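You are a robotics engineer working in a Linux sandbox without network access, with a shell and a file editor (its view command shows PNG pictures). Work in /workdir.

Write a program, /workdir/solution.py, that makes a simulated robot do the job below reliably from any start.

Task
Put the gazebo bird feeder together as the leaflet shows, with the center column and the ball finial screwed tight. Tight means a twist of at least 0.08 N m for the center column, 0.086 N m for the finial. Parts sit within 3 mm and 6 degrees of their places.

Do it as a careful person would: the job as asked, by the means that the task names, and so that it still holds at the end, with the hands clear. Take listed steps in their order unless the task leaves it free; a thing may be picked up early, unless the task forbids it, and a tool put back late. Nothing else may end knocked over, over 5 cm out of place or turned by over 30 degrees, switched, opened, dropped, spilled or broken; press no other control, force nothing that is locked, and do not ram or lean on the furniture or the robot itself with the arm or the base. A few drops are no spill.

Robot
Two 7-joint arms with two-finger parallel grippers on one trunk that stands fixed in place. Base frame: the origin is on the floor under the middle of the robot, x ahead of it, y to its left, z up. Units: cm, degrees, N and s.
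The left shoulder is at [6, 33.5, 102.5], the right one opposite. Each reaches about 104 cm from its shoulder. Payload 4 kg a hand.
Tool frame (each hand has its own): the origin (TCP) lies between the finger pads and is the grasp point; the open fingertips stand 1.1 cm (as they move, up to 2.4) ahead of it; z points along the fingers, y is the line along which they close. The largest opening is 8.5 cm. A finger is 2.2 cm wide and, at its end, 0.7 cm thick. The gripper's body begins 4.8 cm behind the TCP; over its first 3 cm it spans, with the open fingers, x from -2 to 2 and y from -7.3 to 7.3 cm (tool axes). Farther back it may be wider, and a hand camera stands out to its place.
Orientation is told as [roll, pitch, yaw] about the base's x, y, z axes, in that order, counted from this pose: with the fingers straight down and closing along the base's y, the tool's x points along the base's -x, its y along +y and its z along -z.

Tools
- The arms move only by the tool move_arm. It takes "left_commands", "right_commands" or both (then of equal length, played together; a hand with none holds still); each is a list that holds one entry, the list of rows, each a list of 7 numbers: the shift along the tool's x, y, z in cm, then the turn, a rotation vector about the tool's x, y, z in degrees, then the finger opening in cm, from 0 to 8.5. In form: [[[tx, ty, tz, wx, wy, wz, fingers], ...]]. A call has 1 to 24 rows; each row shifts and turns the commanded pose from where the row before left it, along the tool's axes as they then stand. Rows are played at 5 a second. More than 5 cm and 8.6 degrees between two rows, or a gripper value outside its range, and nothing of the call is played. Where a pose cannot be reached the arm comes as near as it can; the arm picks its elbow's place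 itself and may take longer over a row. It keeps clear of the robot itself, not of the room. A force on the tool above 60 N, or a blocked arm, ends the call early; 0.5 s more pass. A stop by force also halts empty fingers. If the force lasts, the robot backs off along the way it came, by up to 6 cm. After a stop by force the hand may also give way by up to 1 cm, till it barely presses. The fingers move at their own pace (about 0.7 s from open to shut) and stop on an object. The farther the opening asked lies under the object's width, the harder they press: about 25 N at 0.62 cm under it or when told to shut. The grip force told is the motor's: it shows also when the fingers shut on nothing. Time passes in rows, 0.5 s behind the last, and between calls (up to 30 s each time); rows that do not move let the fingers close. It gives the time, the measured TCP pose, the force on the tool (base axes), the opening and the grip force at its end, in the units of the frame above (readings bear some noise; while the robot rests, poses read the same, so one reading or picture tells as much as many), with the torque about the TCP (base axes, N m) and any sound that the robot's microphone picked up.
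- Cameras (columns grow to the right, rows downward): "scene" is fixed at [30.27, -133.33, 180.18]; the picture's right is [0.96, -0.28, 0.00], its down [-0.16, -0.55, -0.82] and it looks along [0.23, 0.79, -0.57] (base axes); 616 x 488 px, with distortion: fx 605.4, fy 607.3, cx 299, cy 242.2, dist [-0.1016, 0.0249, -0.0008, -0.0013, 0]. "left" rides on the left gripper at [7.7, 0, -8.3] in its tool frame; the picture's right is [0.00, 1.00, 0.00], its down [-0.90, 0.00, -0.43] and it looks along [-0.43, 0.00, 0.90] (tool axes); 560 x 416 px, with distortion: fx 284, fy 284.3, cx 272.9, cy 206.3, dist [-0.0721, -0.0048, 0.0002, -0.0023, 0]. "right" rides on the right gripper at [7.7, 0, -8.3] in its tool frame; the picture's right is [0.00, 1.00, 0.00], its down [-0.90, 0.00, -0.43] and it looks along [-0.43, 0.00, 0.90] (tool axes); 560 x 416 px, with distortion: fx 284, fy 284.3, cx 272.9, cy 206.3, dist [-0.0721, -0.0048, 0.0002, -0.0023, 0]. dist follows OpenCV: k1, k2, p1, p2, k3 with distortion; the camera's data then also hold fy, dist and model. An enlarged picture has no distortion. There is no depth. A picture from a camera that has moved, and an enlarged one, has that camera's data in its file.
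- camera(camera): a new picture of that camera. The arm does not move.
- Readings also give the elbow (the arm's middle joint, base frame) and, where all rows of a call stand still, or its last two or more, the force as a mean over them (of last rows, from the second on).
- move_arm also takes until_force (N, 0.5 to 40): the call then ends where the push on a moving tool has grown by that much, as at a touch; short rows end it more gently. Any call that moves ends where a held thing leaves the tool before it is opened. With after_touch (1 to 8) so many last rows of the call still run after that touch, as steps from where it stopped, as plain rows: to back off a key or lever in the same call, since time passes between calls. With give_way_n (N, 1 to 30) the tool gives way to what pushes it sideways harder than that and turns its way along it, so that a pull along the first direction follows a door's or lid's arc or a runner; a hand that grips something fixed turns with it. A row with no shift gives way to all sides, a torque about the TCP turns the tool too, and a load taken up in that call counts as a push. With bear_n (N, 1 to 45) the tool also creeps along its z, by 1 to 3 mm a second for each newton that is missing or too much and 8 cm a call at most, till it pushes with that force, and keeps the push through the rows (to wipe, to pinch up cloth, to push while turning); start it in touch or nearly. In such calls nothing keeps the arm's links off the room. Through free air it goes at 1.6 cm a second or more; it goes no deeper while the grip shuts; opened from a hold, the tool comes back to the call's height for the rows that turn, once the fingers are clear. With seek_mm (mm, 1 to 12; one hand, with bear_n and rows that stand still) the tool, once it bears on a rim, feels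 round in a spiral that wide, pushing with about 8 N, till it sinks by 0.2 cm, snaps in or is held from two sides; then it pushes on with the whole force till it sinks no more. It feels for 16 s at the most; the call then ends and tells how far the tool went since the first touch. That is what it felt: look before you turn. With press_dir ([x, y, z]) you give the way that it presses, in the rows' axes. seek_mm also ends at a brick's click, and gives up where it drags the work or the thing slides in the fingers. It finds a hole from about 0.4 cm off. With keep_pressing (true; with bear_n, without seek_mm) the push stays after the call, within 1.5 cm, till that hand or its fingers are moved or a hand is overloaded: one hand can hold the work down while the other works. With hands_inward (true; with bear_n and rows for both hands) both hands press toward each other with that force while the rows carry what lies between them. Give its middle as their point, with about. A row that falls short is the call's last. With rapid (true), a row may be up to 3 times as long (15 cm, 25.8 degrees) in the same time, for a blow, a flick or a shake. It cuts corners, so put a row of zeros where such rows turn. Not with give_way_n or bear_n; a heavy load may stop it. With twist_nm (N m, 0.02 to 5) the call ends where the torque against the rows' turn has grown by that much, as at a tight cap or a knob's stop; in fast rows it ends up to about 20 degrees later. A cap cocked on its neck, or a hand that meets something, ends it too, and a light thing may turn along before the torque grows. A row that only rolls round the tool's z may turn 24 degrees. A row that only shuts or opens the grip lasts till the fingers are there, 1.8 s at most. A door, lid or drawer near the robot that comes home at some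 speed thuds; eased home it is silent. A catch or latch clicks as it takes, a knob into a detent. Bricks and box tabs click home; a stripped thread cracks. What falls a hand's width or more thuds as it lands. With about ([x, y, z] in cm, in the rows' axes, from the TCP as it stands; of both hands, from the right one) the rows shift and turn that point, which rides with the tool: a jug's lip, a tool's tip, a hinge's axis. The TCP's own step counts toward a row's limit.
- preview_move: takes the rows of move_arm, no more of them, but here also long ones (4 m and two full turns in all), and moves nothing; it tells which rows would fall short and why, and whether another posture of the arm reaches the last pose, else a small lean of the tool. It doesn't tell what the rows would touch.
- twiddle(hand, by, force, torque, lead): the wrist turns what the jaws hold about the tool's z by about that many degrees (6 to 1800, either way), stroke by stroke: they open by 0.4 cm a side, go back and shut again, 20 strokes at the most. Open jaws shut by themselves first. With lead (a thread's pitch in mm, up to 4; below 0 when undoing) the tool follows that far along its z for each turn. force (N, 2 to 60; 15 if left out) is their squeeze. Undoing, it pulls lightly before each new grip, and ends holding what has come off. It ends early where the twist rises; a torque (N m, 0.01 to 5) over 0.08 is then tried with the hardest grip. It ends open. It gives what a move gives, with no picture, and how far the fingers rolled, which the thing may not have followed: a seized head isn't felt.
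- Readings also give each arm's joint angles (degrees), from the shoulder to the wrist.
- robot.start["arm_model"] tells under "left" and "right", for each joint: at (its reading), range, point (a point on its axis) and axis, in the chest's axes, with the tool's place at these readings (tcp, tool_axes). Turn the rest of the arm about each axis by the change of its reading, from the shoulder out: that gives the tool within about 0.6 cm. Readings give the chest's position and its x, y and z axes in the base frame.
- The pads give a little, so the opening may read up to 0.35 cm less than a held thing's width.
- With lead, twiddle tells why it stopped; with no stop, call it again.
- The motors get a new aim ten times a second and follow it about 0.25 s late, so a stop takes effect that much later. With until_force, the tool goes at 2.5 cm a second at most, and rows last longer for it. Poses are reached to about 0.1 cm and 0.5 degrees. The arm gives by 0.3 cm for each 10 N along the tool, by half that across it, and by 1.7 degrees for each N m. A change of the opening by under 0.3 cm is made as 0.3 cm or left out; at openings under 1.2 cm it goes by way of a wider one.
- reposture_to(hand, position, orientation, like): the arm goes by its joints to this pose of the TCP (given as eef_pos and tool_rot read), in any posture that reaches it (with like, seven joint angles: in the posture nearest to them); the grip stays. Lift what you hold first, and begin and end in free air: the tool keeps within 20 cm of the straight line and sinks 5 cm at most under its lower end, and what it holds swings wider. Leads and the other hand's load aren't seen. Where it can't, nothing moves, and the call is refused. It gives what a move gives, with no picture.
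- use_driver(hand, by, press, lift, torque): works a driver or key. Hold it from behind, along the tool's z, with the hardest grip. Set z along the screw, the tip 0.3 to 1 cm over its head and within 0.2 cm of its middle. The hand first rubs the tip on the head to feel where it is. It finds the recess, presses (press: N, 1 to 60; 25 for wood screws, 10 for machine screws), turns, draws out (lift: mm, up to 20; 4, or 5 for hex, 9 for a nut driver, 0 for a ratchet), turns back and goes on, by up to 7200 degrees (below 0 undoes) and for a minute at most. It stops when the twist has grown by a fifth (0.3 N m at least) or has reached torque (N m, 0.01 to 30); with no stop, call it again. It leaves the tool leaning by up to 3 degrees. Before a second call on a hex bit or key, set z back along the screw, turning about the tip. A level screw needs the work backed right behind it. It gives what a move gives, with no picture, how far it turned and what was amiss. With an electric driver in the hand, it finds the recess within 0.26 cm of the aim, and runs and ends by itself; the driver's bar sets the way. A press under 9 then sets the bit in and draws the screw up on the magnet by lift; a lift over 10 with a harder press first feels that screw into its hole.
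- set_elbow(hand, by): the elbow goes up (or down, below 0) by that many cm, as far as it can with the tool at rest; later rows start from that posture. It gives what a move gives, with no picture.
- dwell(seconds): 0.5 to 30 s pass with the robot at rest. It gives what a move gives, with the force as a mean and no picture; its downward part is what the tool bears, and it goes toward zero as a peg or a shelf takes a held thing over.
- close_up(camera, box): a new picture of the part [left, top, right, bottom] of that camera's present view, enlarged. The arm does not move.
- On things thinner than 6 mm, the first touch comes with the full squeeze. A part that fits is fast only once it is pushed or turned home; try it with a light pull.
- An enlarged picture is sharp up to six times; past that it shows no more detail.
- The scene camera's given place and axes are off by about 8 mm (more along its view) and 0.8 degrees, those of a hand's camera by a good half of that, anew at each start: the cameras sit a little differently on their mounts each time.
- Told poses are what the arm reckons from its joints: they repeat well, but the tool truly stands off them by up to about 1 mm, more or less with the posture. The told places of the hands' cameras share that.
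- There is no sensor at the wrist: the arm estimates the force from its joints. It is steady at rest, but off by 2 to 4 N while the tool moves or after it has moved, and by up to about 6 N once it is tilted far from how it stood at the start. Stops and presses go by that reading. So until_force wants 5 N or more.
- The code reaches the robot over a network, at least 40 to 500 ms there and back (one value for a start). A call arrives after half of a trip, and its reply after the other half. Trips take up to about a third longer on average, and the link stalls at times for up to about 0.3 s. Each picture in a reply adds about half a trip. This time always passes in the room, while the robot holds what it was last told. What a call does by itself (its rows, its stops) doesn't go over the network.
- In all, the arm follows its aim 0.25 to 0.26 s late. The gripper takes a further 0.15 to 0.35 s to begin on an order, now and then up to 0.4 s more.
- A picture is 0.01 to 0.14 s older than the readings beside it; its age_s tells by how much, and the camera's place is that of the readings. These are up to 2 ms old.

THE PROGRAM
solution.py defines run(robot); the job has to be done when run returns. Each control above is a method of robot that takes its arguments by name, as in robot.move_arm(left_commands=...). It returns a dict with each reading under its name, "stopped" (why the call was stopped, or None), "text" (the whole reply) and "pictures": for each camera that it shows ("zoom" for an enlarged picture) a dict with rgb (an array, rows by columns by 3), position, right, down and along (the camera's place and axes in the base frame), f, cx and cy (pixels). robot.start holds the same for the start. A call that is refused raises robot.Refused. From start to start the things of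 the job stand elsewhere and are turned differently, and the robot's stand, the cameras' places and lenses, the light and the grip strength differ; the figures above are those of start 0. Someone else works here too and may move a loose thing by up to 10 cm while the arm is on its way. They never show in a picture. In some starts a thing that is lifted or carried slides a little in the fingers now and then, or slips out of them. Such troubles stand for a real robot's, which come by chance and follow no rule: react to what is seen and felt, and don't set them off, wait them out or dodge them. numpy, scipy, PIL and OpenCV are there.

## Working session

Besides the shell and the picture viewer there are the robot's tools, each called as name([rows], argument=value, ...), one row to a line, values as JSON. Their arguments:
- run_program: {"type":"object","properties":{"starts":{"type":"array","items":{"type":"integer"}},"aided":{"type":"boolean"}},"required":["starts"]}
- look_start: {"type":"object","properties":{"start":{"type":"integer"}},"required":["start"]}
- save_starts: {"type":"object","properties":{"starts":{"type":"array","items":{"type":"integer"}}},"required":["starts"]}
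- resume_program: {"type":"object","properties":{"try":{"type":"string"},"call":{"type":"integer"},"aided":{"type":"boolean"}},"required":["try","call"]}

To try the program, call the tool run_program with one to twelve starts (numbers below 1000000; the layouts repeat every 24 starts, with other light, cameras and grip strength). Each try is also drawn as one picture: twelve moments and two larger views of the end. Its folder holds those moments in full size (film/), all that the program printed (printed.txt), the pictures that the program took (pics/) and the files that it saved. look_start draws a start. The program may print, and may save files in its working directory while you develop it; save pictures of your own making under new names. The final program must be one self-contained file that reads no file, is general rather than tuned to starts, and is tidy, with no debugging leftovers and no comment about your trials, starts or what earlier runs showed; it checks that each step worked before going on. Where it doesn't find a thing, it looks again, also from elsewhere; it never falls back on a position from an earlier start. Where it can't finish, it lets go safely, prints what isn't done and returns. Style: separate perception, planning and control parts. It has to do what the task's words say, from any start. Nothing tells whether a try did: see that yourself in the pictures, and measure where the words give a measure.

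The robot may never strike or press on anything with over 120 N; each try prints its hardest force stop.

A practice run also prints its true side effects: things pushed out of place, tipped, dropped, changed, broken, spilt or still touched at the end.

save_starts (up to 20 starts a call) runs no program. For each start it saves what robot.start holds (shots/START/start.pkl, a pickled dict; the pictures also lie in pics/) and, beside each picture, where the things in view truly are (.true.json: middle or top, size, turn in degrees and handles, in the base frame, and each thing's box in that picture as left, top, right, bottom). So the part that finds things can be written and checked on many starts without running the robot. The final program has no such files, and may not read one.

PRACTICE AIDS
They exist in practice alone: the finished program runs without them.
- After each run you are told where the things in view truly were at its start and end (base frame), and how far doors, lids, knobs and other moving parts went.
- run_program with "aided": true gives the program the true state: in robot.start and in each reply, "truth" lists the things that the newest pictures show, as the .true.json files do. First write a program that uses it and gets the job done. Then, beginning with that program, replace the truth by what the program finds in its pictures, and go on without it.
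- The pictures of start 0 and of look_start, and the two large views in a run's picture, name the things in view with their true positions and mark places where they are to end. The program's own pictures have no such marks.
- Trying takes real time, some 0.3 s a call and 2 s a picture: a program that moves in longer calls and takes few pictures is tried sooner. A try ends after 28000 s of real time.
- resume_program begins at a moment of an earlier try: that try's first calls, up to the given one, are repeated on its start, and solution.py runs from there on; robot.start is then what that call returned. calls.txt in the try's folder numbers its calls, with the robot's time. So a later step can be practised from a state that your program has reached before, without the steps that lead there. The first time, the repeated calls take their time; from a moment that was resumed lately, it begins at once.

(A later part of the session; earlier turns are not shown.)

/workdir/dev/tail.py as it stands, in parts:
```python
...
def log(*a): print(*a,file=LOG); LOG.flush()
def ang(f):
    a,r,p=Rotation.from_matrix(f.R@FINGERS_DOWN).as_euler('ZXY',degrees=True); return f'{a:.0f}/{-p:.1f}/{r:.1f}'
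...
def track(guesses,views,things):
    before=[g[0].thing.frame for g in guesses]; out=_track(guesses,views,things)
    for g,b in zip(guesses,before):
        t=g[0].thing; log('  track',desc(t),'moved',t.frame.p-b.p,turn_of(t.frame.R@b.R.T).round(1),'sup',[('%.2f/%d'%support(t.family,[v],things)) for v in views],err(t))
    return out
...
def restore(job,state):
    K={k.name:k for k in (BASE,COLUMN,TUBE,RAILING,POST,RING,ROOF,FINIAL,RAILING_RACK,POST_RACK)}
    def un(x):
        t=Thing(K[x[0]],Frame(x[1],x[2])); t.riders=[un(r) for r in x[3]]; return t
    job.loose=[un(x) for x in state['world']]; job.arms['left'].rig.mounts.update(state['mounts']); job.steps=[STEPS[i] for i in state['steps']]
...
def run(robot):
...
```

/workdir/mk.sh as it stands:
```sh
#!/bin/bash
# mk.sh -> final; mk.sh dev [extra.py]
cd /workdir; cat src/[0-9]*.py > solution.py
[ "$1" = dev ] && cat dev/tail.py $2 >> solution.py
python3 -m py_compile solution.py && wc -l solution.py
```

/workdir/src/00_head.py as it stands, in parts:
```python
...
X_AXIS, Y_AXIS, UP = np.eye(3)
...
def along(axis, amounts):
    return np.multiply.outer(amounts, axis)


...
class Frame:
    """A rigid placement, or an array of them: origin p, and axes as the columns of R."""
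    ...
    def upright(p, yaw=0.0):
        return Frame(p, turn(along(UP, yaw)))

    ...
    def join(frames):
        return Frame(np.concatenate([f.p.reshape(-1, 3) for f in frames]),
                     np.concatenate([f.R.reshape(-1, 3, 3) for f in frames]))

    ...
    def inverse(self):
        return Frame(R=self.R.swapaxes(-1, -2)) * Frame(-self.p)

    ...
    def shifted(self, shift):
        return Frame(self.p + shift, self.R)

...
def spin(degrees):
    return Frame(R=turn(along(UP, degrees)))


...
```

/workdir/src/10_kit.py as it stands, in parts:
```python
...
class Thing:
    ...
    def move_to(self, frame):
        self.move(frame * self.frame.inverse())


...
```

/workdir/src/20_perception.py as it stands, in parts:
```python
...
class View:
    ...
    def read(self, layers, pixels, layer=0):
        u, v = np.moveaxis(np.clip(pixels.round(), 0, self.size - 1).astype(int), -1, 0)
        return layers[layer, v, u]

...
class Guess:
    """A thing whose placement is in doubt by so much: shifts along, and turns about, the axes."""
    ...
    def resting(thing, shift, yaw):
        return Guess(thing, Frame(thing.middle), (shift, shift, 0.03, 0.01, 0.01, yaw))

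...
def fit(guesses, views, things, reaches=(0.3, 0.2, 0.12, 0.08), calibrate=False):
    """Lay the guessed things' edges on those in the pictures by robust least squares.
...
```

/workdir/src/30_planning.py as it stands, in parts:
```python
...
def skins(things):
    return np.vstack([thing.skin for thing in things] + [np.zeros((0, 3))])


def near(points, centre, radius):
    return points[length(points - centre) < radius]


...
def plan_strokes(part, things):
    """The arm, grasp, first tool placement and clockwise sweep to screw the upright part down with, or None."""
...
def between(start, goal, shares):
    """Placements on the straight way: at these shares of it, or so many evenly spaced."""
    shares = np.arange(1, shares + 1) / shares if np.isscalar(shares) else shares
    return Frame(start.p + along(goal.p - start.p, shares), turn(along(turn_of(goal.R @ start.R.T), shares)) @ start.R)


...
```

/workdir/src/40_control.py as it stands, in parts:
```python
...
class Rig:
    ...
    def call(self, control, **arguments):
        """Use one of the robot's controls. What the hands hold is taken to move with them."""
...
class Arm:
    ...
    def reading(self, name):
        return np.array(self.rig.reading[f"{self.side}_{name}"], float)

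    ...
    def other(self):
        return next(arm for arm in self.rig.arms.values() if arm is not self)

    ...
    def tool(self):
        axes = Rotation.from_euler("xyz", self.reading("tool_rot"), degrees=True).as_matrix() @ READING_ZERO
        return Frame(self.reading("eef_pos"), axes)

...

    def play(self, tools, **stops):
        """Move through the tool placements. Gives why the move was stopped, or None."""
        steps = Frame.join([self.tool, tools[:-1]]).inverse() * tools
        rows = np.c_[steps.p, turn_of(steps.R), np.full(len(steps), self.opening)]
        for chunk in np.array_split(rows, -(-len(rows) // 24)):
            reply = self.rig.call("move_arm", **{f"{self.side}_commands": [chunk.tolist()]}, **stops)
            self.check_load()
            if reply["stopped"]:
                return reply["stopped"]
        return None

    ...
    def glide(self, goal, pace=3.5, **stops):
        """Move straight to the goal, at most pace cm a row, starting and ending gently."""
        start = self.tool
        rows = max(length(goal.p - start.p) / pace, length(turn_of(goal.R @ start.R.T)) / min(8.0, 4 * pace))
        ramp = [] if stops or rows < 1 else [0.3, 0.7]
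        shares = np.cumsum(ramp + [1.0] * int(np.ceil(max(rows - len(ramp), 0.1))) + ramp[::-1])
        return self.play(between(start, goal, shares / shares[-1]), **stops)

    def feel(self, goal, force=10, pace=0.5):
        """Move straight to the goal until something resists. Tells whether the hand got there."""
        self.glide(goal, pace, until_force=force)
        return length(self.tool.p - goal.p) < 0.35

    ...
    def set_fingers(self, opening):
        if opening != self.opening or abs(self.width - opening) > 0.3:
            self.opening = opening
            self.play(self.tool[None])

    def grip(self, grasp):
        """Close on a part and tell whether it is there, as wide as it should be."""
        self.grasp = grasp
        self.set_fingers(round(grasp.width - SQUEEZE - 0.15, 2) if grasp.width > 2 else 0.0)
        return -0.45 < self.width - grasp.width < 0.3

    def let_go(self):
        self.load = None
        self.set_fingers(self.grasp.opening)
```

```bash
cd /workdir; sed -n '/^# take.*base/,$p' runs/014_start3/log.txt | head -18 | cut -c1-200; echo; sed -n '/^# take.*base/,$p' runs/014_start0/log.txt | cut -c1-190 | sed 's/ q \[[^]]*\]//' | head -135
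```

```text
# take left base [68.14  0.22 73.94] yaw 25.7 lean [0. 0.] pick 26/15.0/-0.0 place [59.82  1.17 77.51] 21/15.0/0.0 cost 0.0 | call 33 real 101
34    r 12r [ 63.66 -32.68  95.48] 22/20.8/-0.1 F [ 0.  3. -2.] Tz -0.1 g 4.8 0 q [ 24  33  45  92 -44  53  58] t 119.8  
35    r 20r [ 50.06 -37.97 109.91] -115/-25.1/0.0 F [ 1.  1. -2.] Tz 0.08 g 4.8 0 q [ 25  28  78  86 -50 100 -64] t 124.4  
36    r 1r [ 50.06 -37.98 109.91] -115/-25.1/0.0 F [ 0.  1. -2.] Tz 0.06 g 8.51 0 q [ 25  28  78  86 -50 100 -64] t 125.7  
37    r set_elbow [ 50.09 -38.   109.96] -115/-25.0/0.0 F [ 1.  1. -1.] Tz 0.14 g 8.51 0 q [  0  16  32  85 -34  86 -79] t 128.1  [('right hand out of reach, approached as far as the arm can', 'row 1'
38    l 15r [63.77  4.03 84.36] 26/15.0/-0.1 F [2. 2. 3.] Tz 0.07 g 6.85 0 q [ 29  51  -8  68  23  56 -71] t 131.7  
39    look l 353.3
  track base [68.12  0.15 73.93] yaw 25.7 lean [0. 0.] moved [-0.02 -0.07 -0.01] [-0.  0.  0.] sup ['0.99/348'] ERR [ 0.02 -0.05 -0.07] yaw -0.3 truetilt 0
40    l 10r [64.78  4.69 79.92] 26/14.9/-0.2 F [-0.  1.  0.] Tz -0.01 g 6.85 0 q [ 28  55  -7  68  24  51 -72] t 134.6  
41    l 4r [65.19  4.98 77.99] 25/14.9/0.4 F [-2.  1.  2.] Tz 0.07 g 6.8 0 q [ 28  57  -6  68  24  50 -71] t 136.0  
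42    l 2r [65.41  4.68 77.75] 25/14.9/-0.2 F [-2.  4.  5.] Tz -0.11 g 6.88 1 q [ 28  57  -6  68  24  49 -71] t 136.9  
43    l 1r [65.47  4.39 78.18] 26/15.0/-1.1 F [ 1. -1.  8.] Tz -0.09 g 4.8 1 q [ 28  57  -7  68  24  49 -72] t 138.1  
!!! MISHAP the fingers did not close on the base
Traceback (most recent call last):
  File "solution.py", line 1519, in run
    else: job.run()
          ~~~~~~~^^
  File "solution.py", line 1441, in run

# take right base [74.71 -1.32 73.93] yaw 56.3 lean [ 0. -0.] pick -4/15.0/-0.0 place [69.47 -6.65 77.5 ] -9/15.0/0.0 cost 0.0 | call 34 real 105
35    r 11r [ 47.53  17.79 101.51] -8/26.5/0.3 F [-2.  2.  1.] Tz 0.03 g 6.85 0 t 119.9  
36    r 14r [72.19 -6.66 84.41] -4/15.1/-0.3 F [-0. -0.  0.] Tz -0.09 g 6.85 0 t 123.3  
37    look r 357.8
  track base [74.71 -1.38 73.9 ] yaw 56.4 lean [0. 0.] moved [-0.   -0.05 -0.03] [-0.   0.   0.1] sup ['0.99/350'] ERR [ 0.01 -0.08 -0.1 ] yaw 0.4 truetilt 0
38    r 10r [73.37 -6.77 79.79] -3/15.2/0.1 F [-0. -0.  1.] Tz 0.05 g 6.85 0 t 126.2  
39    r 4r [73.78 -6.8  78.05] -3/14.7/0.3 F [0. 0. 1.] Tz 0.15 g 6.85 0 t 127.6  
40    r 2r [73.91 -6.81 77.55] -3/15.2/-0.3 F [-0.  1.  1.] Tz 0.03 g 6.85 0 t 128.6  
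41    r 1r [73.86 -6.76 77.57] -4/15.2/-0.3 F [-2.  2.  1.] Tz 0.1 g 5.48 24 t 130.6  
42    r 7r [69.44 -6.6  77.46] -9/15.0/-0.8 F [-1. -2. -1.] Tz -0.04 g 5.48 25 t 133.5  
# leave | call 42 real 119
43    r 1r [69.42 -6.63 77.59] -9/15.1/-0.3 F [-0.  0. -1.] Tz 0.21 g 6.85 0 t 135.4  
44    r 8r [67.6 -6.4 84.3] -9/15.1/-0.3 F [-2.  0. -0.] Tz 0.1 g 6.85 0 t 137.6  
# fit_part center column | call 44 real 122
# take left center column [59.27 27.31 74.6 ] yaw -98.1 lean [0. 0.] pick -53/30.0/-0.0 place [70.66 -0.96 92.77] -53/30.2/-0.5 cost 0.4 | call 44 real 123
45    r 16r [ 49.88 -37.87 110.05] -115/-25.2/0.1 F [ 2. -1. -1.] Tz 0.06 g 6.85 0 t 141.8  
46    r 1r [ 49.88 -37.86 110.03] -115/-25.2/0.1 F [ 2. -1. -1.] Tz 0.08 g 8.51 0 t 143.2  
47    l 24r [57.02 30.29 98.47] -53/30.1/-0.1 F [-2.  2.  1.] Tz 0.06 g 3.15 0 t 148.6  
48    l set_elbow [57.01 30.28 98.48] -53/30.1/-0.2 F [-2.  2.  1.] Tz 0.09 g 3.15 0 t 149.9  [('left hand out of reach, approached as far as the arm can', 'r
49    look l 1108.1
  track post rack [55.92 18.74 73.99] yaw -98.1 lean [0. 0.] moved [-0.02 -0.   -0.01] [-0.  0. -0.] sup ['0.98/224'] 
50    l 9r [58.31 28.5  94.55] -53/30.1/-0.3 F [-2.  2.  0.] Tz 0.02 g 3.15 0 t 152.7  
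51    l 4r [59.03 27.75 92.98] -53/29.7/0.2 F [-1.  1. -0.] Tz 0.04 g 3.15 0 t 154.1  
52    l 2r [59.06 27.55 92.39] -53/30.1/-0.3 F [-1.  2. -1.] Tz 0.01 g 3.15 0 t 155.1  
53    l 1r [59.07 27.53 92.48] -53/30.1/-0.2 F [-1.  2. -0.] Tz -0.03 g 1.59 25 t 156.5  
54    l 7r [59.08 27.55 95.99] -53/30.1/-0.2 F [-3.  1. -0.] Tz 0.06 g 1.59 25 t 158.5  
55    l 6r [ 59.08  27.45 108.99] -53/30.0/-0.2 F [-2.  2.  0.] Tz -0.05 g 1.59 24 t 160.6  
56    l 12r [70.63 -0.97 96.19] -53/30.1/-0.3 F [-1.  1. -1.] Tz 0.05 g 1.59 25 t 163.7  
# insert center column | call 56 real 142
57    look l 614.2
58    look r 747.5
  track base [70.63 -1.5  73.78] yaw 52.4 lean [0.3 0.4] moved [-0.08 -0.19  0.04] [ 0.  -0.   0.8] sup ['0.89/296', '0.98/521'] ERR [ 0.04 -0.09 -0.22] yaw 0.4 truetilt 0
  track center column [70.74 -1.27 78.23] yaw -98.7 lean [0.1 0.2] moved [-0.04 -0.05 -0.07] [-0.1  0.   0. ] sup ['0.95/21', '0.92/117'] 
59    l 6r [70.52 -1.12 94.69] -53/30.4/-0.7 F [-1.  0.  1.] Tz 0.14 g 1.59 25 t 166.4  
60    l 5r [70.58 -1.   94.39] -53/30.4/-0.7 F [-2.  0. -0.] Tz 0.17 g 1.59 24 t 167.9  
61    l 12r [70.56 -1.1  93.58] -53/30.4/-0.6 F [-2. -1.  2.] Tz 0.11 g 1.59 25 t 170.5 stopped in row 10 (left hand): the force on the tool changed by as muc
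# leave | call 61 real 151
62    l 1r [70.62 -1.02 93.54] -53/30.4/-0.5 F [-1.  1.  1.] Tz 0.15 g 3.15 0 t 171.7  
63    l 8r [68.51  1.88 99.58] -53/30.5/-0.6 F [-1.  2. -0.] Tz 0.0 g 3.15 0 t 173.9  
# screw center column [70.64 -1.5  74.98] yaw 52.4 lean [0.3 0.4] | call 63 real 153
64    l 5r [67.48  0.31 98.95] -30/29.9/-0.3 F [-0.  2.  1.] Tz -0.04 g 3.15 0 t 175.6  
65    look l 702.1
66    look r 836.7
  track base [70.55 -1.49 73.79] yaw 52.1 lean [0.3 0.4] moved [-0.08  0.01  0.01] [ 0.  -0.  -0.4] sup ['0.83/371', '0.96/637'] ERR [-0.04 -0.18 -0.21] yaw 0.1 truetilt 0
67    l 14r [70.36 -1.38 92.72] -30/29.8/0.3 F [-1.  1.  0.] Tz 0.02 g 3.15 0 t 179.7  
68    l 12r [70.31 -1.64 92.84] 15/30.1/-0.3 F [0. 1. 1.] Tz 0.04 g 3.15 0 t 182.7  
69    l 1r [70.38 -1.45 92.88] 15/30.0/0.3 F [0. 2. 1.] Tz 0.0 g 3.15 0 t 183.5  
70    l 1r [70.35 -1.41 92.87] 15/30.0/0.3 F [0. 2. 1.] Tz 0.03 g 1.59 25 t 184.9  
71    l 15r [70.5  -1.2  92.79] -76/30.3/0.0 F [-1. -0.  2.] Tz 0.01 g 1.59 25 t 188.5  
72    l 1r [70.48 -1.22 92.68] -76/30.3/-0.1 F [-2.  1.  0.] Tz 0.03 g 3.15 0 t 189.7  
73    look l 536.3
74    look r 836.7
  track base [70.55 -1.64 73.82] yaw 50.7 lean [0.3 0.4] moved [ 0.   -0.15  0.03] [ 0.  -0.  -1.4] sup ['0.84/334', '0.95/626'] ERR [-0.04 -0.13 -0.18] yaw -0.3 truetilt 0
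75    l 12r [70.27 -1.64 92.88] 15/30.1/-0.2 F [0. 2. 1.] Tz 0.09 g 3.15 0 t 193.3  
76    l 1r [70.37 -1.72 92.92] 15/30.0/0.4 F [1. 1. 1.] Tz 0.08 g 3.15 0 t 194.2  
77    l 1r [70.34 -1.64 92.79] 15/30.0/0.6 F [0. 3. 0.] Tz 0.09 g 1.59 24 t 195.3  
78    l 15r [70.53 -1.46 92.75] -76/30.0/-0.1 F [-3.  0.  1.] Tz 0.11 g 1.59 24 t 199.7  
79    l 1r [70.54 -1.42 92.82] -76/30.2/0.0 F [-3.  0.  0.] Tz 0.16 g 3.15 0 t 201.6  
80    look l 536.3
81    look r 836.7
  track base [70.55 -1.78 73.84] yaw 44.3 lean [0.3 0.4] moved [-0.   -0.14  0.01] [ 0.  -0.  -6.4] sup ['0.89/333', '0.92/626'] ERR [-0.04 -0.17 -0.17] yaw 0.3 truetilt 0
82    l 12r [70.29 -1.82 92.87] 15/30.3/0.0 F [ 1.  2. -1.] Tz -0.13 g 3.15 0 t 205.3  
83    l 1r [70.3  -1.83 92.83] 15/29.6/-0.2 F [-0.  2. -0.] Tz -0.13 g 3.15 0 t 206.1  
84    l 1r [70.3  -1.75 92.79] 15/29.6/0.0 F [-1.  4. -0.] Tz -0.07 g 1.59 24 t 207.5  
85    l 15r [70.51 -1.5  92.77] -75/30.0/-0.1 F [-3.  0. -1.] Tz 0.16 g 1.59 25 t 213.0  
86    l 1r [70.52 -1.52 92.81] -75/29.9/-0.1 F [-2. -0. -0.] Tz 0.14 g 3.15 0 t 215.2  
87    look l 534.9
88    look r 842.8
  track base [70.56 -1.97 73.84] yaw 41.1 lean [0.3 0.4] moved [ 0.01 -0.19  0.  ] [ 0.  -0.  -3.3] sup ['0.92/337', '0.94/627'] ERR [-0.04 -0.06 -0.16] yaw 0.1 truetilt 0
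89    l 12r [70.33 -2.   92.84] 15/30.1/-0.3 F [0. 2. 1.] Tz 0.03 g 3.15 0 t 218.8  
90    l 1r [70.3  -2.03 92.85] 15/30.1/-0.3 F [-0.  2.  1.] Tz -0.01 g 3.15 0 t 219.6  
91    l 1r [70.33 -2.19 92.84] 14/30.1/-0.2 F [0. 2. 0.] Tz -0.09 g 1.59 25 t 221.7  
92    l 15r [70.44 -1.51 92.8 ] -75/29.8/0.1 F [-3.  0.  0.] Tz 0.13 g 1.59 24 t 226.5  
93    l 1r [70.45 -1.5  92.81] -75/29.7/0.1 F [-3.  0.  1.] Tz 0.22 g 3.15 0 t 228.6  
94    look l 537.3
95    look r 848.9
  track base [70.5  -1.87 73.84] yaw 21.3 lean [0.4 0.2] moved [-0.05  0.1   0.  ] [  0.   -0.  -19.8] sup ['0.82/336', '0.92/610'] ERR [ 0.01 -0.06 -0.16] yaw 0.3 truetilt 0
96    l 12r [70.31 -2.   92.89] 15/29.9/-0.3 F [0. 3. 0.] Tz -0.02 g 3.15 0 t 232.2  
97    l 1r [70.22 -1.88 92.92] 15/30.2/0.2 F [-0.  2. -0.] Tz 0.07 g 3.15 0 t 233.0  
98    l 1r [70.24 -1.88 92.83] 15/30.2/0.2 F [-1.  1.  0.] Tz 0.1 g 1.59 24 t 234.2  
99    l 15r [70.46 -1.48 92.81] -75/29.8/-0.2 F [-4.  1.  1.] Tz 0.21 g 1.59 25 t 237.8  
100    l 1r [70.47 -1.48 92.82] -75/29.8/-0.2 F [-4.  1.  1.] Tz 0.21 g 3.15 0 t 239.0  
101    look l 577.9
102    look r 836.7
  track base [70.46 -1.89 73.84] yaw 18.3 lean [0.4 0.2] moved [-0.05 -0.02 -0.  ] [ 0. -0. -3.] sup ['0.86/332', '0.91/610'] ERR [-0.03 -0.08 -0.16] yaw 0.3 truetilt 0
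103    l 12r [70.23 -1.92 92.84] 15/30.2/-0.1 F [-1.  3. -0.] Tz -0.1 g 3.15 0 t 243.4  
104    l 1r [70.3  -1.99 92.88] 15/29.7/-0.3 F [-0.  2.  0.] Tz -0.11 g 3.15 0 t 244.2  
105    l 1r [70.26 -1.9  92.91] 15/29.7/-0.1 F [-1.  4.  2.] Tz -0.09 g 1.59 25 t 245.6  
106    l 15r [70.47 -1.57 92.83] -75/29.9/-0.0 F [-2.  1.  3.] Tz 0.04 g 1.59 25 t 250.8  
107    l 1r [70.37 -1.72 92.76] -75/29.9/-0.0 F [-3.  1.  1.] Tz 0.12 g 3.15 0 t 252.8  
108    look l 592.5
109    look r 836.7
  track base [70.5  -1.96 73.84] yaw 17.7 lean [0.4 0.2] moved [ 0.05 -0.07  0.01] [ 0.  -0.  -0.5] sup ['0.85/334', '0.91/610'] ERR [-0.09 -0.05 -0.16] yaw -0.3 truetilt 0
110    l 12r [70.35 -2.01 92.9 ] 15/30.2/-0.1 F [1. 3. 0.] Tz -0.1 g 3.15 0 t 256.6  
111    l 1r [70.21 -2.02 92.86] 15/30.2/-0.1 F [1. 2. 1.] Tz 0.0 g 3.15 0 t 257.4  
112    l 1r [70.2  -1.98 92.84] 15/29.7/0.2 F [1. 4. 1.] Tz -0.02 g 1.59 25 t 258.6  
113    l 15r [70.42 -1.69 92.77] -75/30.1/-0.1 F [-4. -0.  0.] Tz 0.13 g 1.59 24 t 263.9  
114    l 1r [70.46 -1.61 92.83] -75/30.4/0.3 F [-2.  0.  0.] Tz 0.15 g 3.15 0 t 265.1  
115    look l 595.5
116    look r 830.8
  track base [70.46 -2.16 73.85] yaw 15.6 lean [0.4 0.2] moved [-0.05 -0.21  0.  ] [ 0.  -0.  -2.1] sup ['0.85/330', '0.93/607'] ERR [-0.03 -0.06 -0.15] yaw -0.4 truetilt 0
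117    l 12r [70.24 -2.24 92.87] 15/30.1/0.1 F [ 0.  2. -0.] Tz 0.07 g 3.15 0 t 268.8  
118    l 1r [70.21 -2.22 92.82] 15/30.0/0.2 F [ 0.  2. -0.] Tz 0.06 g 3.15 0 t 269.6  
119    l 1r [70.2  -2.18 92.82] 15/30.0/0.2 F [-0.  3. -0.] Tz 0.08 g 1.59 25 t 270.8  
120    l 15r [70.41 -1.91 92.75] -75/30.0/-0.3 F [-3. -1. -0.] Tz 0.12 g 1.59 25 t 274.4  
121    l 1r [70.42 -1.9  92.76] -75/30.0/-0.3 F [-2.  0.  0.] Tz 0.14 g 3.15 0 t 275.8  
122    look l 605.2
123    look r 830.8
  track base [70.41 -2.35 73.84] yaw 14.1 lean [0.4 0.2] moved [-0.05 -0.18 -0.  ] [ 0.  -0.  -1.6] sup ['0.87/334', '0.95/605'] ERR [-0.08 -0.04 -0.16] yaw 0.1 truetilt 0
124    l 12r [70.17 -2.48 92.94] 15/30.1/-0.3 F [-0.  1.  2.] Tz -0.05 g 3.15 0 t 279.5  
125    l 1r [70.22 -2.33 92.79] 15/29.6/0.1 F [0. 1. 2.] Tz 0.0 g 3.15 0 t 280.3  
126    l 1r [70.2  -2.35 92.79] 15/29.9/0.4 F [0. 2. 2.] Tz -0.03 g 1.59 25 t 281.5  
127    l 15r [70.4  -2.01 92.74] -75/30.3/-0.2 F [-4.  2.  1.] Tz 0.26 g 1.59 24 t 285.9  
128    l 1r [70.38 -1.94 92.82] -75/30.3/-0.1 F [-3.  1.  1.] Tz 0.22 g 3.15 0 t 287.1  
129    look l 605.2
130    look r 830.8
  track base [70.39 -2.38 73.87] yaw 8.6 lean [0.4 0.1] moved [-0.02 -0.04  0.02] [-0.  -0.  -5.5] sup ['0.77/331', '0.90/626'] ERR [-0.   -0.08 -0.13] yaw 0.6 truetilt 0
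131    l 12r [70.12 -2.41 92.92] 15/30.2/0.2 F [0. 2. 1.] Tz -0.22 g 3.15 0 t 290.7  
132    l 1r [70.18 -2.48 92.83] 15/29.9/-0.1 F [0. 3. 1.] Tz -0.22 g 3.15 0 t 291.5  
133    l 1r [70.15 -2.42 92.8 ] 15/29.9/0.0 F [-0.  5.  1.] Tz -0.17 g 1.59 25 t 292.7  
134    l 15r [70.24 -2.34 92.8 ] -33/30.1/0.2 F [-2.  2.  0.] Tz 0.11 g 1.59 25 t 296.4 stopped in row 9 (left hand): the torque grew by the amount asked; the comman
135    l 1r [70.25 -2.33 92.81] -33/30.1/0.1 F [-2.  2.  0.] Tz 0.14 g 3.15 0 t 297.9  
136    look l 557.1
137    look r 825.0
  track base [70.49 -2.59 73.85] yaw 5.4 lean [0.4 0.1] moved [ 0.1  -0.2  -0.02] [-0.  -0.  -3.2] sup ['0.85/331', '0.95/573'] ERR [-0.   -0.08 -0.15] yaw 0.4 truetilt 0
!!! MISHAP move_arm was refused: row 1 steps farther than a row can; nothing moved
Traceback (most recent call last):
  File "solution.py", line 1114, in call
    reply = getattr(self.robot, control)(**arguments)
Refused: row 1 steps farther than a row can; nothing moved
```

```bash
cd /workdir && grep -n "^134\|^61 " runs/014_start0/log.txt | cut -c100-600
python3 - <<'EOF'
p='src/40_control.py'; s=open(p).read()
s=s.replace('''    def play(self, tools, **stops):
        """Move through the tool placements. Gives why the move was stopped, or None."""
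        steps = Frame.join([self.tool, tools[:-1]]).inverse() * tools
''','''    def play(self, tools, **stops):
        """Move as from the first of the tool placements through the others. Gives why it was stopped, or None."""
        steps = tools[:-1].inverse() * tools[1:]
''')
s=s.replace("return self.play(between(start, goal, shares / shares[-1]), **stops)","return self.play(between(start, goal, shares / shares[-1]), **stops)").replace("shares = np.cumsum(ramp + [1.0]","shares = np.cumsum([0.0] + ramp + [1.0]")
s=s.replace("self.play(self.tool[None])","self.play(spin(np.zeros(2)))")
open(p,'w').write(s)
EOF
cat > /tmp/x.py <<'EOF'
def RESUME(job):
    restore(job,STATE)
    base=job.base; base.move_to(Frame.upright((70.57,-1.45,74),52.1)); part=base.riders[0]
    side,grasp,hold,sweep=plan_strokes(part,job.things); arm=job.arms[side]; arm.opening=grasp.opening; arm.grasp=grasp
    log(side,ang(hold),sweep)
    def look(both=True):
        points=skins(base.family)
        views=[v for v in (arm.look(points) if both else None,arm.other.look(points),arm.other.look(near(part.skin,part.frame.p+UP*20,3))) if v]
        base.riders=[]
        track([(Guess.resting(base,.15,1),Guess.resting(base,.5,20))],views,job.things+[part])
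        part.frame=Frame(base.frame.p+UP*1.4)
        fit([Guess(part,part.frame,(.03,.03,.4,.1,.1,.01))],views,job.things+[part],(.5,.3,.2,.1,.08))
        log('   column',part.frame.p-base.frame.p); base.riders=[part]
    look()
    axis=Frame(base.frame.p+UP*1.4)
    arm.feel(axis*spin(-sweep/2)*hold); arm.glide(axis*spin(-sweep/2)*hold)
    def arc(a,b,z0=0,z1=0,step=7.5,**k):
        n=int(abs(b-a)/step)+2
        return arm.play((axis*spin(np.linspace(a,b,n))*hold).shifted(along(UP,np.r_[z0,np.full(n-1,z1)])),**k)
    a=-sweep/2
    for i in range(19):
        arc(a,6); arc(6,0,step=3)
        arm.grip(grasp); log('  T',arm.reading('wrist_torque'))
        st=arc(0,-sweep,0,-.2,6,twist_nm=0.15); log('  T',arm.reading('wrist_torque'))
        arm.rig.call('dwell',seconds=1.0); log('  Tm',arm.reading('wrist_torque'),arm.reading('wrist_torque')@arm.tool.z)
        a=-sweep
        if st: a=(arm.tool*hold.inverse()).yaw
        log('stroke',i,a,(arm.tool*hold.inverse()).p-axis.p)
        arm.let_go(); arc(a,a,-.2,0)
        look(False)
EOF
cat > dev/st.py <<'EOF'
# st.py state.pkl extra.py : dev build with a saved job state
import sys,subprocess,pickle
open('/tmp/extra_full.py','w').write('STATE=pickle.loads(%r)\n'%open(sys.argv[1],'rb').read()+(open(sys.argv[2]).read() if len(sys.argv)>2 else 'def RESUME(job):\n    restore(job,STATE); job.assemble()\n'))
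subprocess.run(['/workdir/mk.sh','dev','/tmp/extra_full.py'])
EOF
ls runs/014_start0/s*.pkl; python3 dev/st.py runs/014_start0/s0063.pkl /tmp/x.py; sed -n 62,66p runs/014_start0/calls.txt | cut -c1-100
```

```text
65  -8  43  36] t 170.5 stopped in row 10 (left hand): the force on the tool changed by as much as was asked; the commanded pose now lies on the row's line, as far along as the tool got [('stopped in row 10 (left hand)', 'the force on the tool changed by as much as was asked; the commanded pose now li')]
-2 35  7] t 296.4 stopped in row 9 (left hand): the torque grew by the amount asked; the commanded pose is now the measured one [('stopped in row 9 (left hand)', 'the torque grew by the amount asked; the commanded pose is now the measured one')]
runs/014_start0/s0020.pkl
runs/014_start0/s0044.pkl
runs/014_start0/s0063.pkl
1553 solution.py
62 171.7 s move_arm
63 173.9 s move_arm
64 175.6 s move_arm
65 175.7 s close_up
66 175.9 s close_up
```

resume_program(try="014_start0", call=64, aided=true)

```text
start 0: the program ran to its end; ended at 408 s after 176 calls; force stops 0; side effects: none; picture: runs/015_start0/film.png
truly, at the start (base frame, cm): feeder base middle [74.7, -1.3, 75.3], turned 176.0 degrees; gazebo post middle [54.4, 23.5, 80.0], turned -98.0 degrees; gazebo post middle [53.8, 19.1, 80.0], turned -98.0 degrees; gazebo post middle [53.2, 14.7, 80.0], turned -98.0 degrees; shingle roof middle [73.4, 36.1, 78.7], turned -88.0 degrees; gazebo post middle [58.6, 22.9, 80.0], turned -98.0 degrees; gazebo post middle [58.0, 18.5, 80.0], turned -98.0 degrees; gazebo post middle [57.4, 14.2, 80.0], turned -98.0 degrees; eave ring middle [76.8, -27.2, 74.7], turned 37.0 degrees; seed tube middle [74.1, 13.5, 78.8], turned 118.0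 degrees; gazebo railing middle [55.1, -10.7, 77.3], turned -86.0 degrees; gazebo railing middle [55.5, -16.9, 77.3], turned -86.0 degrees; gazebo railing middle [55.9, -23.1, 77.3], turned -86.0 degrees; gazebo railing middle [59.5, -10.4, 77.3], turned -86.0 degrees; gazebo railing middle [59.9, -16.6, 77.3], turned -86.0 degrees; gazebo railing middle [60.3, -22.8, 77.3], turned -86.0 degrees
truly, at the end (base frame, cm): feeder base middle [71.1, -1.8, 75.3], turned 168.0 degrees; gazebo post middle [54.4, 23.5, 80.0], turned -98.0 degrees; gazebo post middle [53.8, 19.1, 80.0], turned -98.0 degrees; gazebo post middle [53.2, 14.7, 80.0], turned -98.0 degrees; shingle roof middle [73.4, 36.1, 78.7], turned -88.0 degrees; gazebo post middle [58.6, 22.9, 80.0], turned -98.0 degrees; gazebo post middle [58.0, 18.5, 80.0], turned -98.0 degrees; gazebo post middle [57.3, 14.1, 80.0], turned -98.0 degrees; eave ring middle [76.8, -27.2, 74.7], turned 37.0 degrees; seed tube middle [74.1, 13.5, 78.8], turned 118.0 degrees; gazebo railing middle [55.1, -10.7, 77.3], turned -86.0 degrees; gazebo railing middle [55.5, -16.9, 77.3], turned -86.0 degrees; gazebo railing middle [55.9, -23.1, 77.3], turned -86.0 degrees; gazebo railing middle [59.5, -10.4, 77.3], turned -86.0 degrees; gazebo railing middle [59.9, -16.6, 77.3], turned -86.0 degrees; gazebo railing middle [60.3, -22.8, 77.3], turned -86.0 degrees
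```

```bash
cd /workdir && head -14 runs/015_start0/log.txt | cut -c1-150 | sed 's/ q \[[^]]*\]//'; grep -E "^  T|^stroke|column|track" runs/015_start0/log.txt | sed 's/lean.*ERR.*//' | tr '\n' ' ' | sed 's/\(column [^]]*\]\)/\1\n/g' | sed 's/  */ /g'
```

```text
left 15/30.0/0.0 90.0
1    look l 693.2
2    look r 836.7
3    look r 1586.1
  track base [70.61 -1.4  73.92] yaw 52.1 lean [-0.  0.] moved [ 0.04  0.05 -0.08] [-0. -0. -0.] sup ['0.85/355', '0.99/506', '0.00/0'] ERR [ 0.01 -0.
   column [-0.01  0.01  1.49]
4    l 14r [70.4  -1.25 93.05] -30/29.8/0.3 F [-2.  2.  0.] Tz 0.05 g 3.15 0 t 180.3  
5    l 1r [70.37 -1.22 93.17] -30/30.4/-0.1 F [-2.  1.  0.] Tz 0.06 g 3.15 0 t 181.1  
6    l 7r [70.38 -1.33 93.17] 21/30.1/-0.3 F [0. 2. 0.] Tz -0.02 g 3.15 0 t 183.8  
7    l 3r [70.37 -1.35 93.13] 15/30.2/-0.3 F [-0.  3.  1.] Tz -0.13 g 3.15 0 t 185.2  
8    l 1r [70.37 -1.36 93.14] 15/30.2/-0.3 F [-0.  3.  1.] Tz -0.13 g 1.59 25 t 186.4  
  T [-0.45  0.04 -0.13]
9    l 16r [70.54 -1.09 93.1 ] -75/30.3/0.0 F [-2. -1.  2.] Tz -0.02 g 1.59 24 t 191.4  
  T [ 0.19 -0.19 -0.02]
 track base [70.61 -1.4 73.92] yaw 52.1 column [-0.01 0.01 1.49]
 T [-0.45 0.04 -0.13] T [ 0.19 -0.19 -0.02] Tm [ 0.15 -0.16 0. ] 0.09765197608133507 stroke 0 -90.0 [ 0.02 -0.02 -0.05] track base [70.61 -1.38 73.91] yaw 52.2 column [0. 0. 1.58]
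 T [-0.33 0.23 -0.15] T [-0.21 -0.03 -0.2 ] Tm [-0.25 0.01 -0.22] 0.07004892692521764 stroke 1 -36.450291364820785 [ 0.05 -0. 0.01] track base [70.62 -1.41 73.89] yaw 52.0 column [0. 0.01 1.47]
 T [-0.05 -0.02 -0.02] T [-0.12 -0.25 0.15] Tm [-0.13 -0.26 0.15] -0.02094183443247284 stroke 2 -90.0 [ 0.08 -0.05 0.21] track base [70.63 -1.45 73.88] yaw 51.7 column [ 0. -0. 1.46]
 T [-0.26 0.1 -0.01] T [ 0.06 -0.13 0.17] Tm [ 0.01 -0.08 0.14] -0.08064717709282006 stroke 3 -90.0 [0.07 0.1 0.17] track base [70.63 -1.39 73.87] yaw 52.2 column [0. 0. 1.44]
 T [-0.28 0.41 0. ] T [-0.21 -0.34 0.2 ] Tm [-0.2 -0.41 0.22] -0.03069332611421352 stroke 4 -85.19965483869406 [-0. -0.2 0.19] track base [70.62 -1.59 73.86] yaw 50.4 column [0. 0. 1.39]
 T [-0.44 0.19 -0.24] T [-0.16 0.12 -0.05] Tm [-0.13 0.13 -0.03] -0.03622263032364467 stroke 5 -10.402815546501218 [ 0.24 -0.11 0.32] track base [70.75 -1.52 73.86] yaw 51.6 column [0. 0.01 1.4 ]
 T [-0.46 0.45 -0.1 ] T [-0.25 0.17 0.12] Tm [-0.24 0.21 0.09] -0.1831466862079181 stroke 6 -5.603412928414806 [ 0.2 -0.15 0.54] track base [70.76 -1.51 73.85] yaw 52.0 column [-0. 0.01 1.4 ]
 T [-0.37 0.09 0. ] T [-0.24 -0.18 0.05] Tm [-0.2 -0.22 0.08] -0.07052095212861731 stroke 7 -57.751139200337015 [ 0.4 -0.13 0.79] track base [70.84 -1.56 73.85] yaw 51.2 column [0. 0. 1.35]
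 T [-0.43 0.14 -0.03] T [-0.08 -0.26 0.13] Tm [-0.04 -0.2 0.11] -0.0032107399148977615 stroke 8 -90.0 [0.35 0.01 0.99] track base [70.85 -1.6 73.85] yaw 50.9 column [0. 0. 1.52]
 T [-0.55 0.29 -0.14] T [0.1 0.1 0.18] Tm [0.14 0.13 0.17] -0.07938315404033625 stroke 9 -21.306627489742223 [ 0.38 -0.15 0.91] track base [70.88 -1.55 73.84] yaw 51.1 column [0. 0.01 1.4 ]
 T [-0.07 0.28 0.03] T [-0.16 -0.08 0.14] Tm [-0.12 -0.01 0.08] -0.12294336855834928 stroke 10 -40.80600933880637 [ 0.39 -0.12 1.03] track base [70.85 -1.54 73.84] yaw 51.1 column [-0. 0.01 1.43]
 T [-0.47 0.41 -0.17] T [-0.16 0.08 -0.01] Tm [-0.11 0.08 -0.01] -0.05876485796039769 stroke 11 -29.50962608227201 [ 0.5 -0.16 1.2 ] track base [70.84 -1.54 73.84] yaw 51.0 column [0. 0.01 1.4 ]
 T [-0.35 0.22 -0.06] T [-0.27 -0.17 0.1 ] Tm [-0.25 -0.12 0.1 ] -0.1904973577034751 stroke 12 -33.96227829822476 [ 0.59 -0.22 1.38] track base [70.83 -1.54 73.84] yaw 51.0 column [-0. 0.01 1.4 ]
 T [-0.29 0.31 -0.11] T [-0.07 0.08 0.03] Tm [0. 0.11 0.02] -0.01088468400585097 stroke 13 -8.312604481993779 [ 0.58 -0.19 1.53] track base [70.82 -1.55 73.83] yaw 50.9 column [-0. 0.01 1.4 ]
 T [-0.26 0.35 -0.06] T [-0.22 -0.16 0.04] Tm [-0.2 -0.16 0.06] -0.026358302691322413 stroke 14 -79.94465165578626 [ 0.61 -0.28 1.72] track base [70.89 -1.62 73.83] yaw 50.0 column [0. 0. 1.46]
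 T [-0.4 0.14 -0.12] T [-0.2 0.15 0.05] Tm [-0.17 0.14 0.06] -0.1337437206115408 stroke 15 -8.164961068250484 [ 0.7 -0.3 1.89] track base [70.93 -1.62 73.83] yaw 50.2 column [0. 0.01 1.51]
 T [-0.12 0.44 0.26] T [-0.16 -0.21 0.14] Tm [-0.15 -0.23 0.16] -0.04893249965288381 stroke 16 -90.0 [ 0.82 -0.41 2.14] track base [71.16 -1.82 73.83] yaw 47.7 column [ 0.01 -0. 1.41]
 T [-0.27 0.21 -0.17] T [-0.24 0.07 -0.09] Tm [-0.23 0.11 -0.07] -0.07043309754785627 stroke 17 -19.91696380873892 [ 0.69 -0.53 2.05] track base [71.17 -1.86 73.82] yaw 47.5 column [-0. 0.01 1.4 ]
 T [-0.48 0.1 -0.21] T [-0.25 -0.06 -0.02] Tm [-0.29 0.01 -0.06] -0.10556603067510158 stroke 18 -27.017962601925735 [ 0.83 -0.36 2.15] track base [71.17 -1.84 73.82] yaw 47.7 column [-0. 0.01 1.4 ]
 
```

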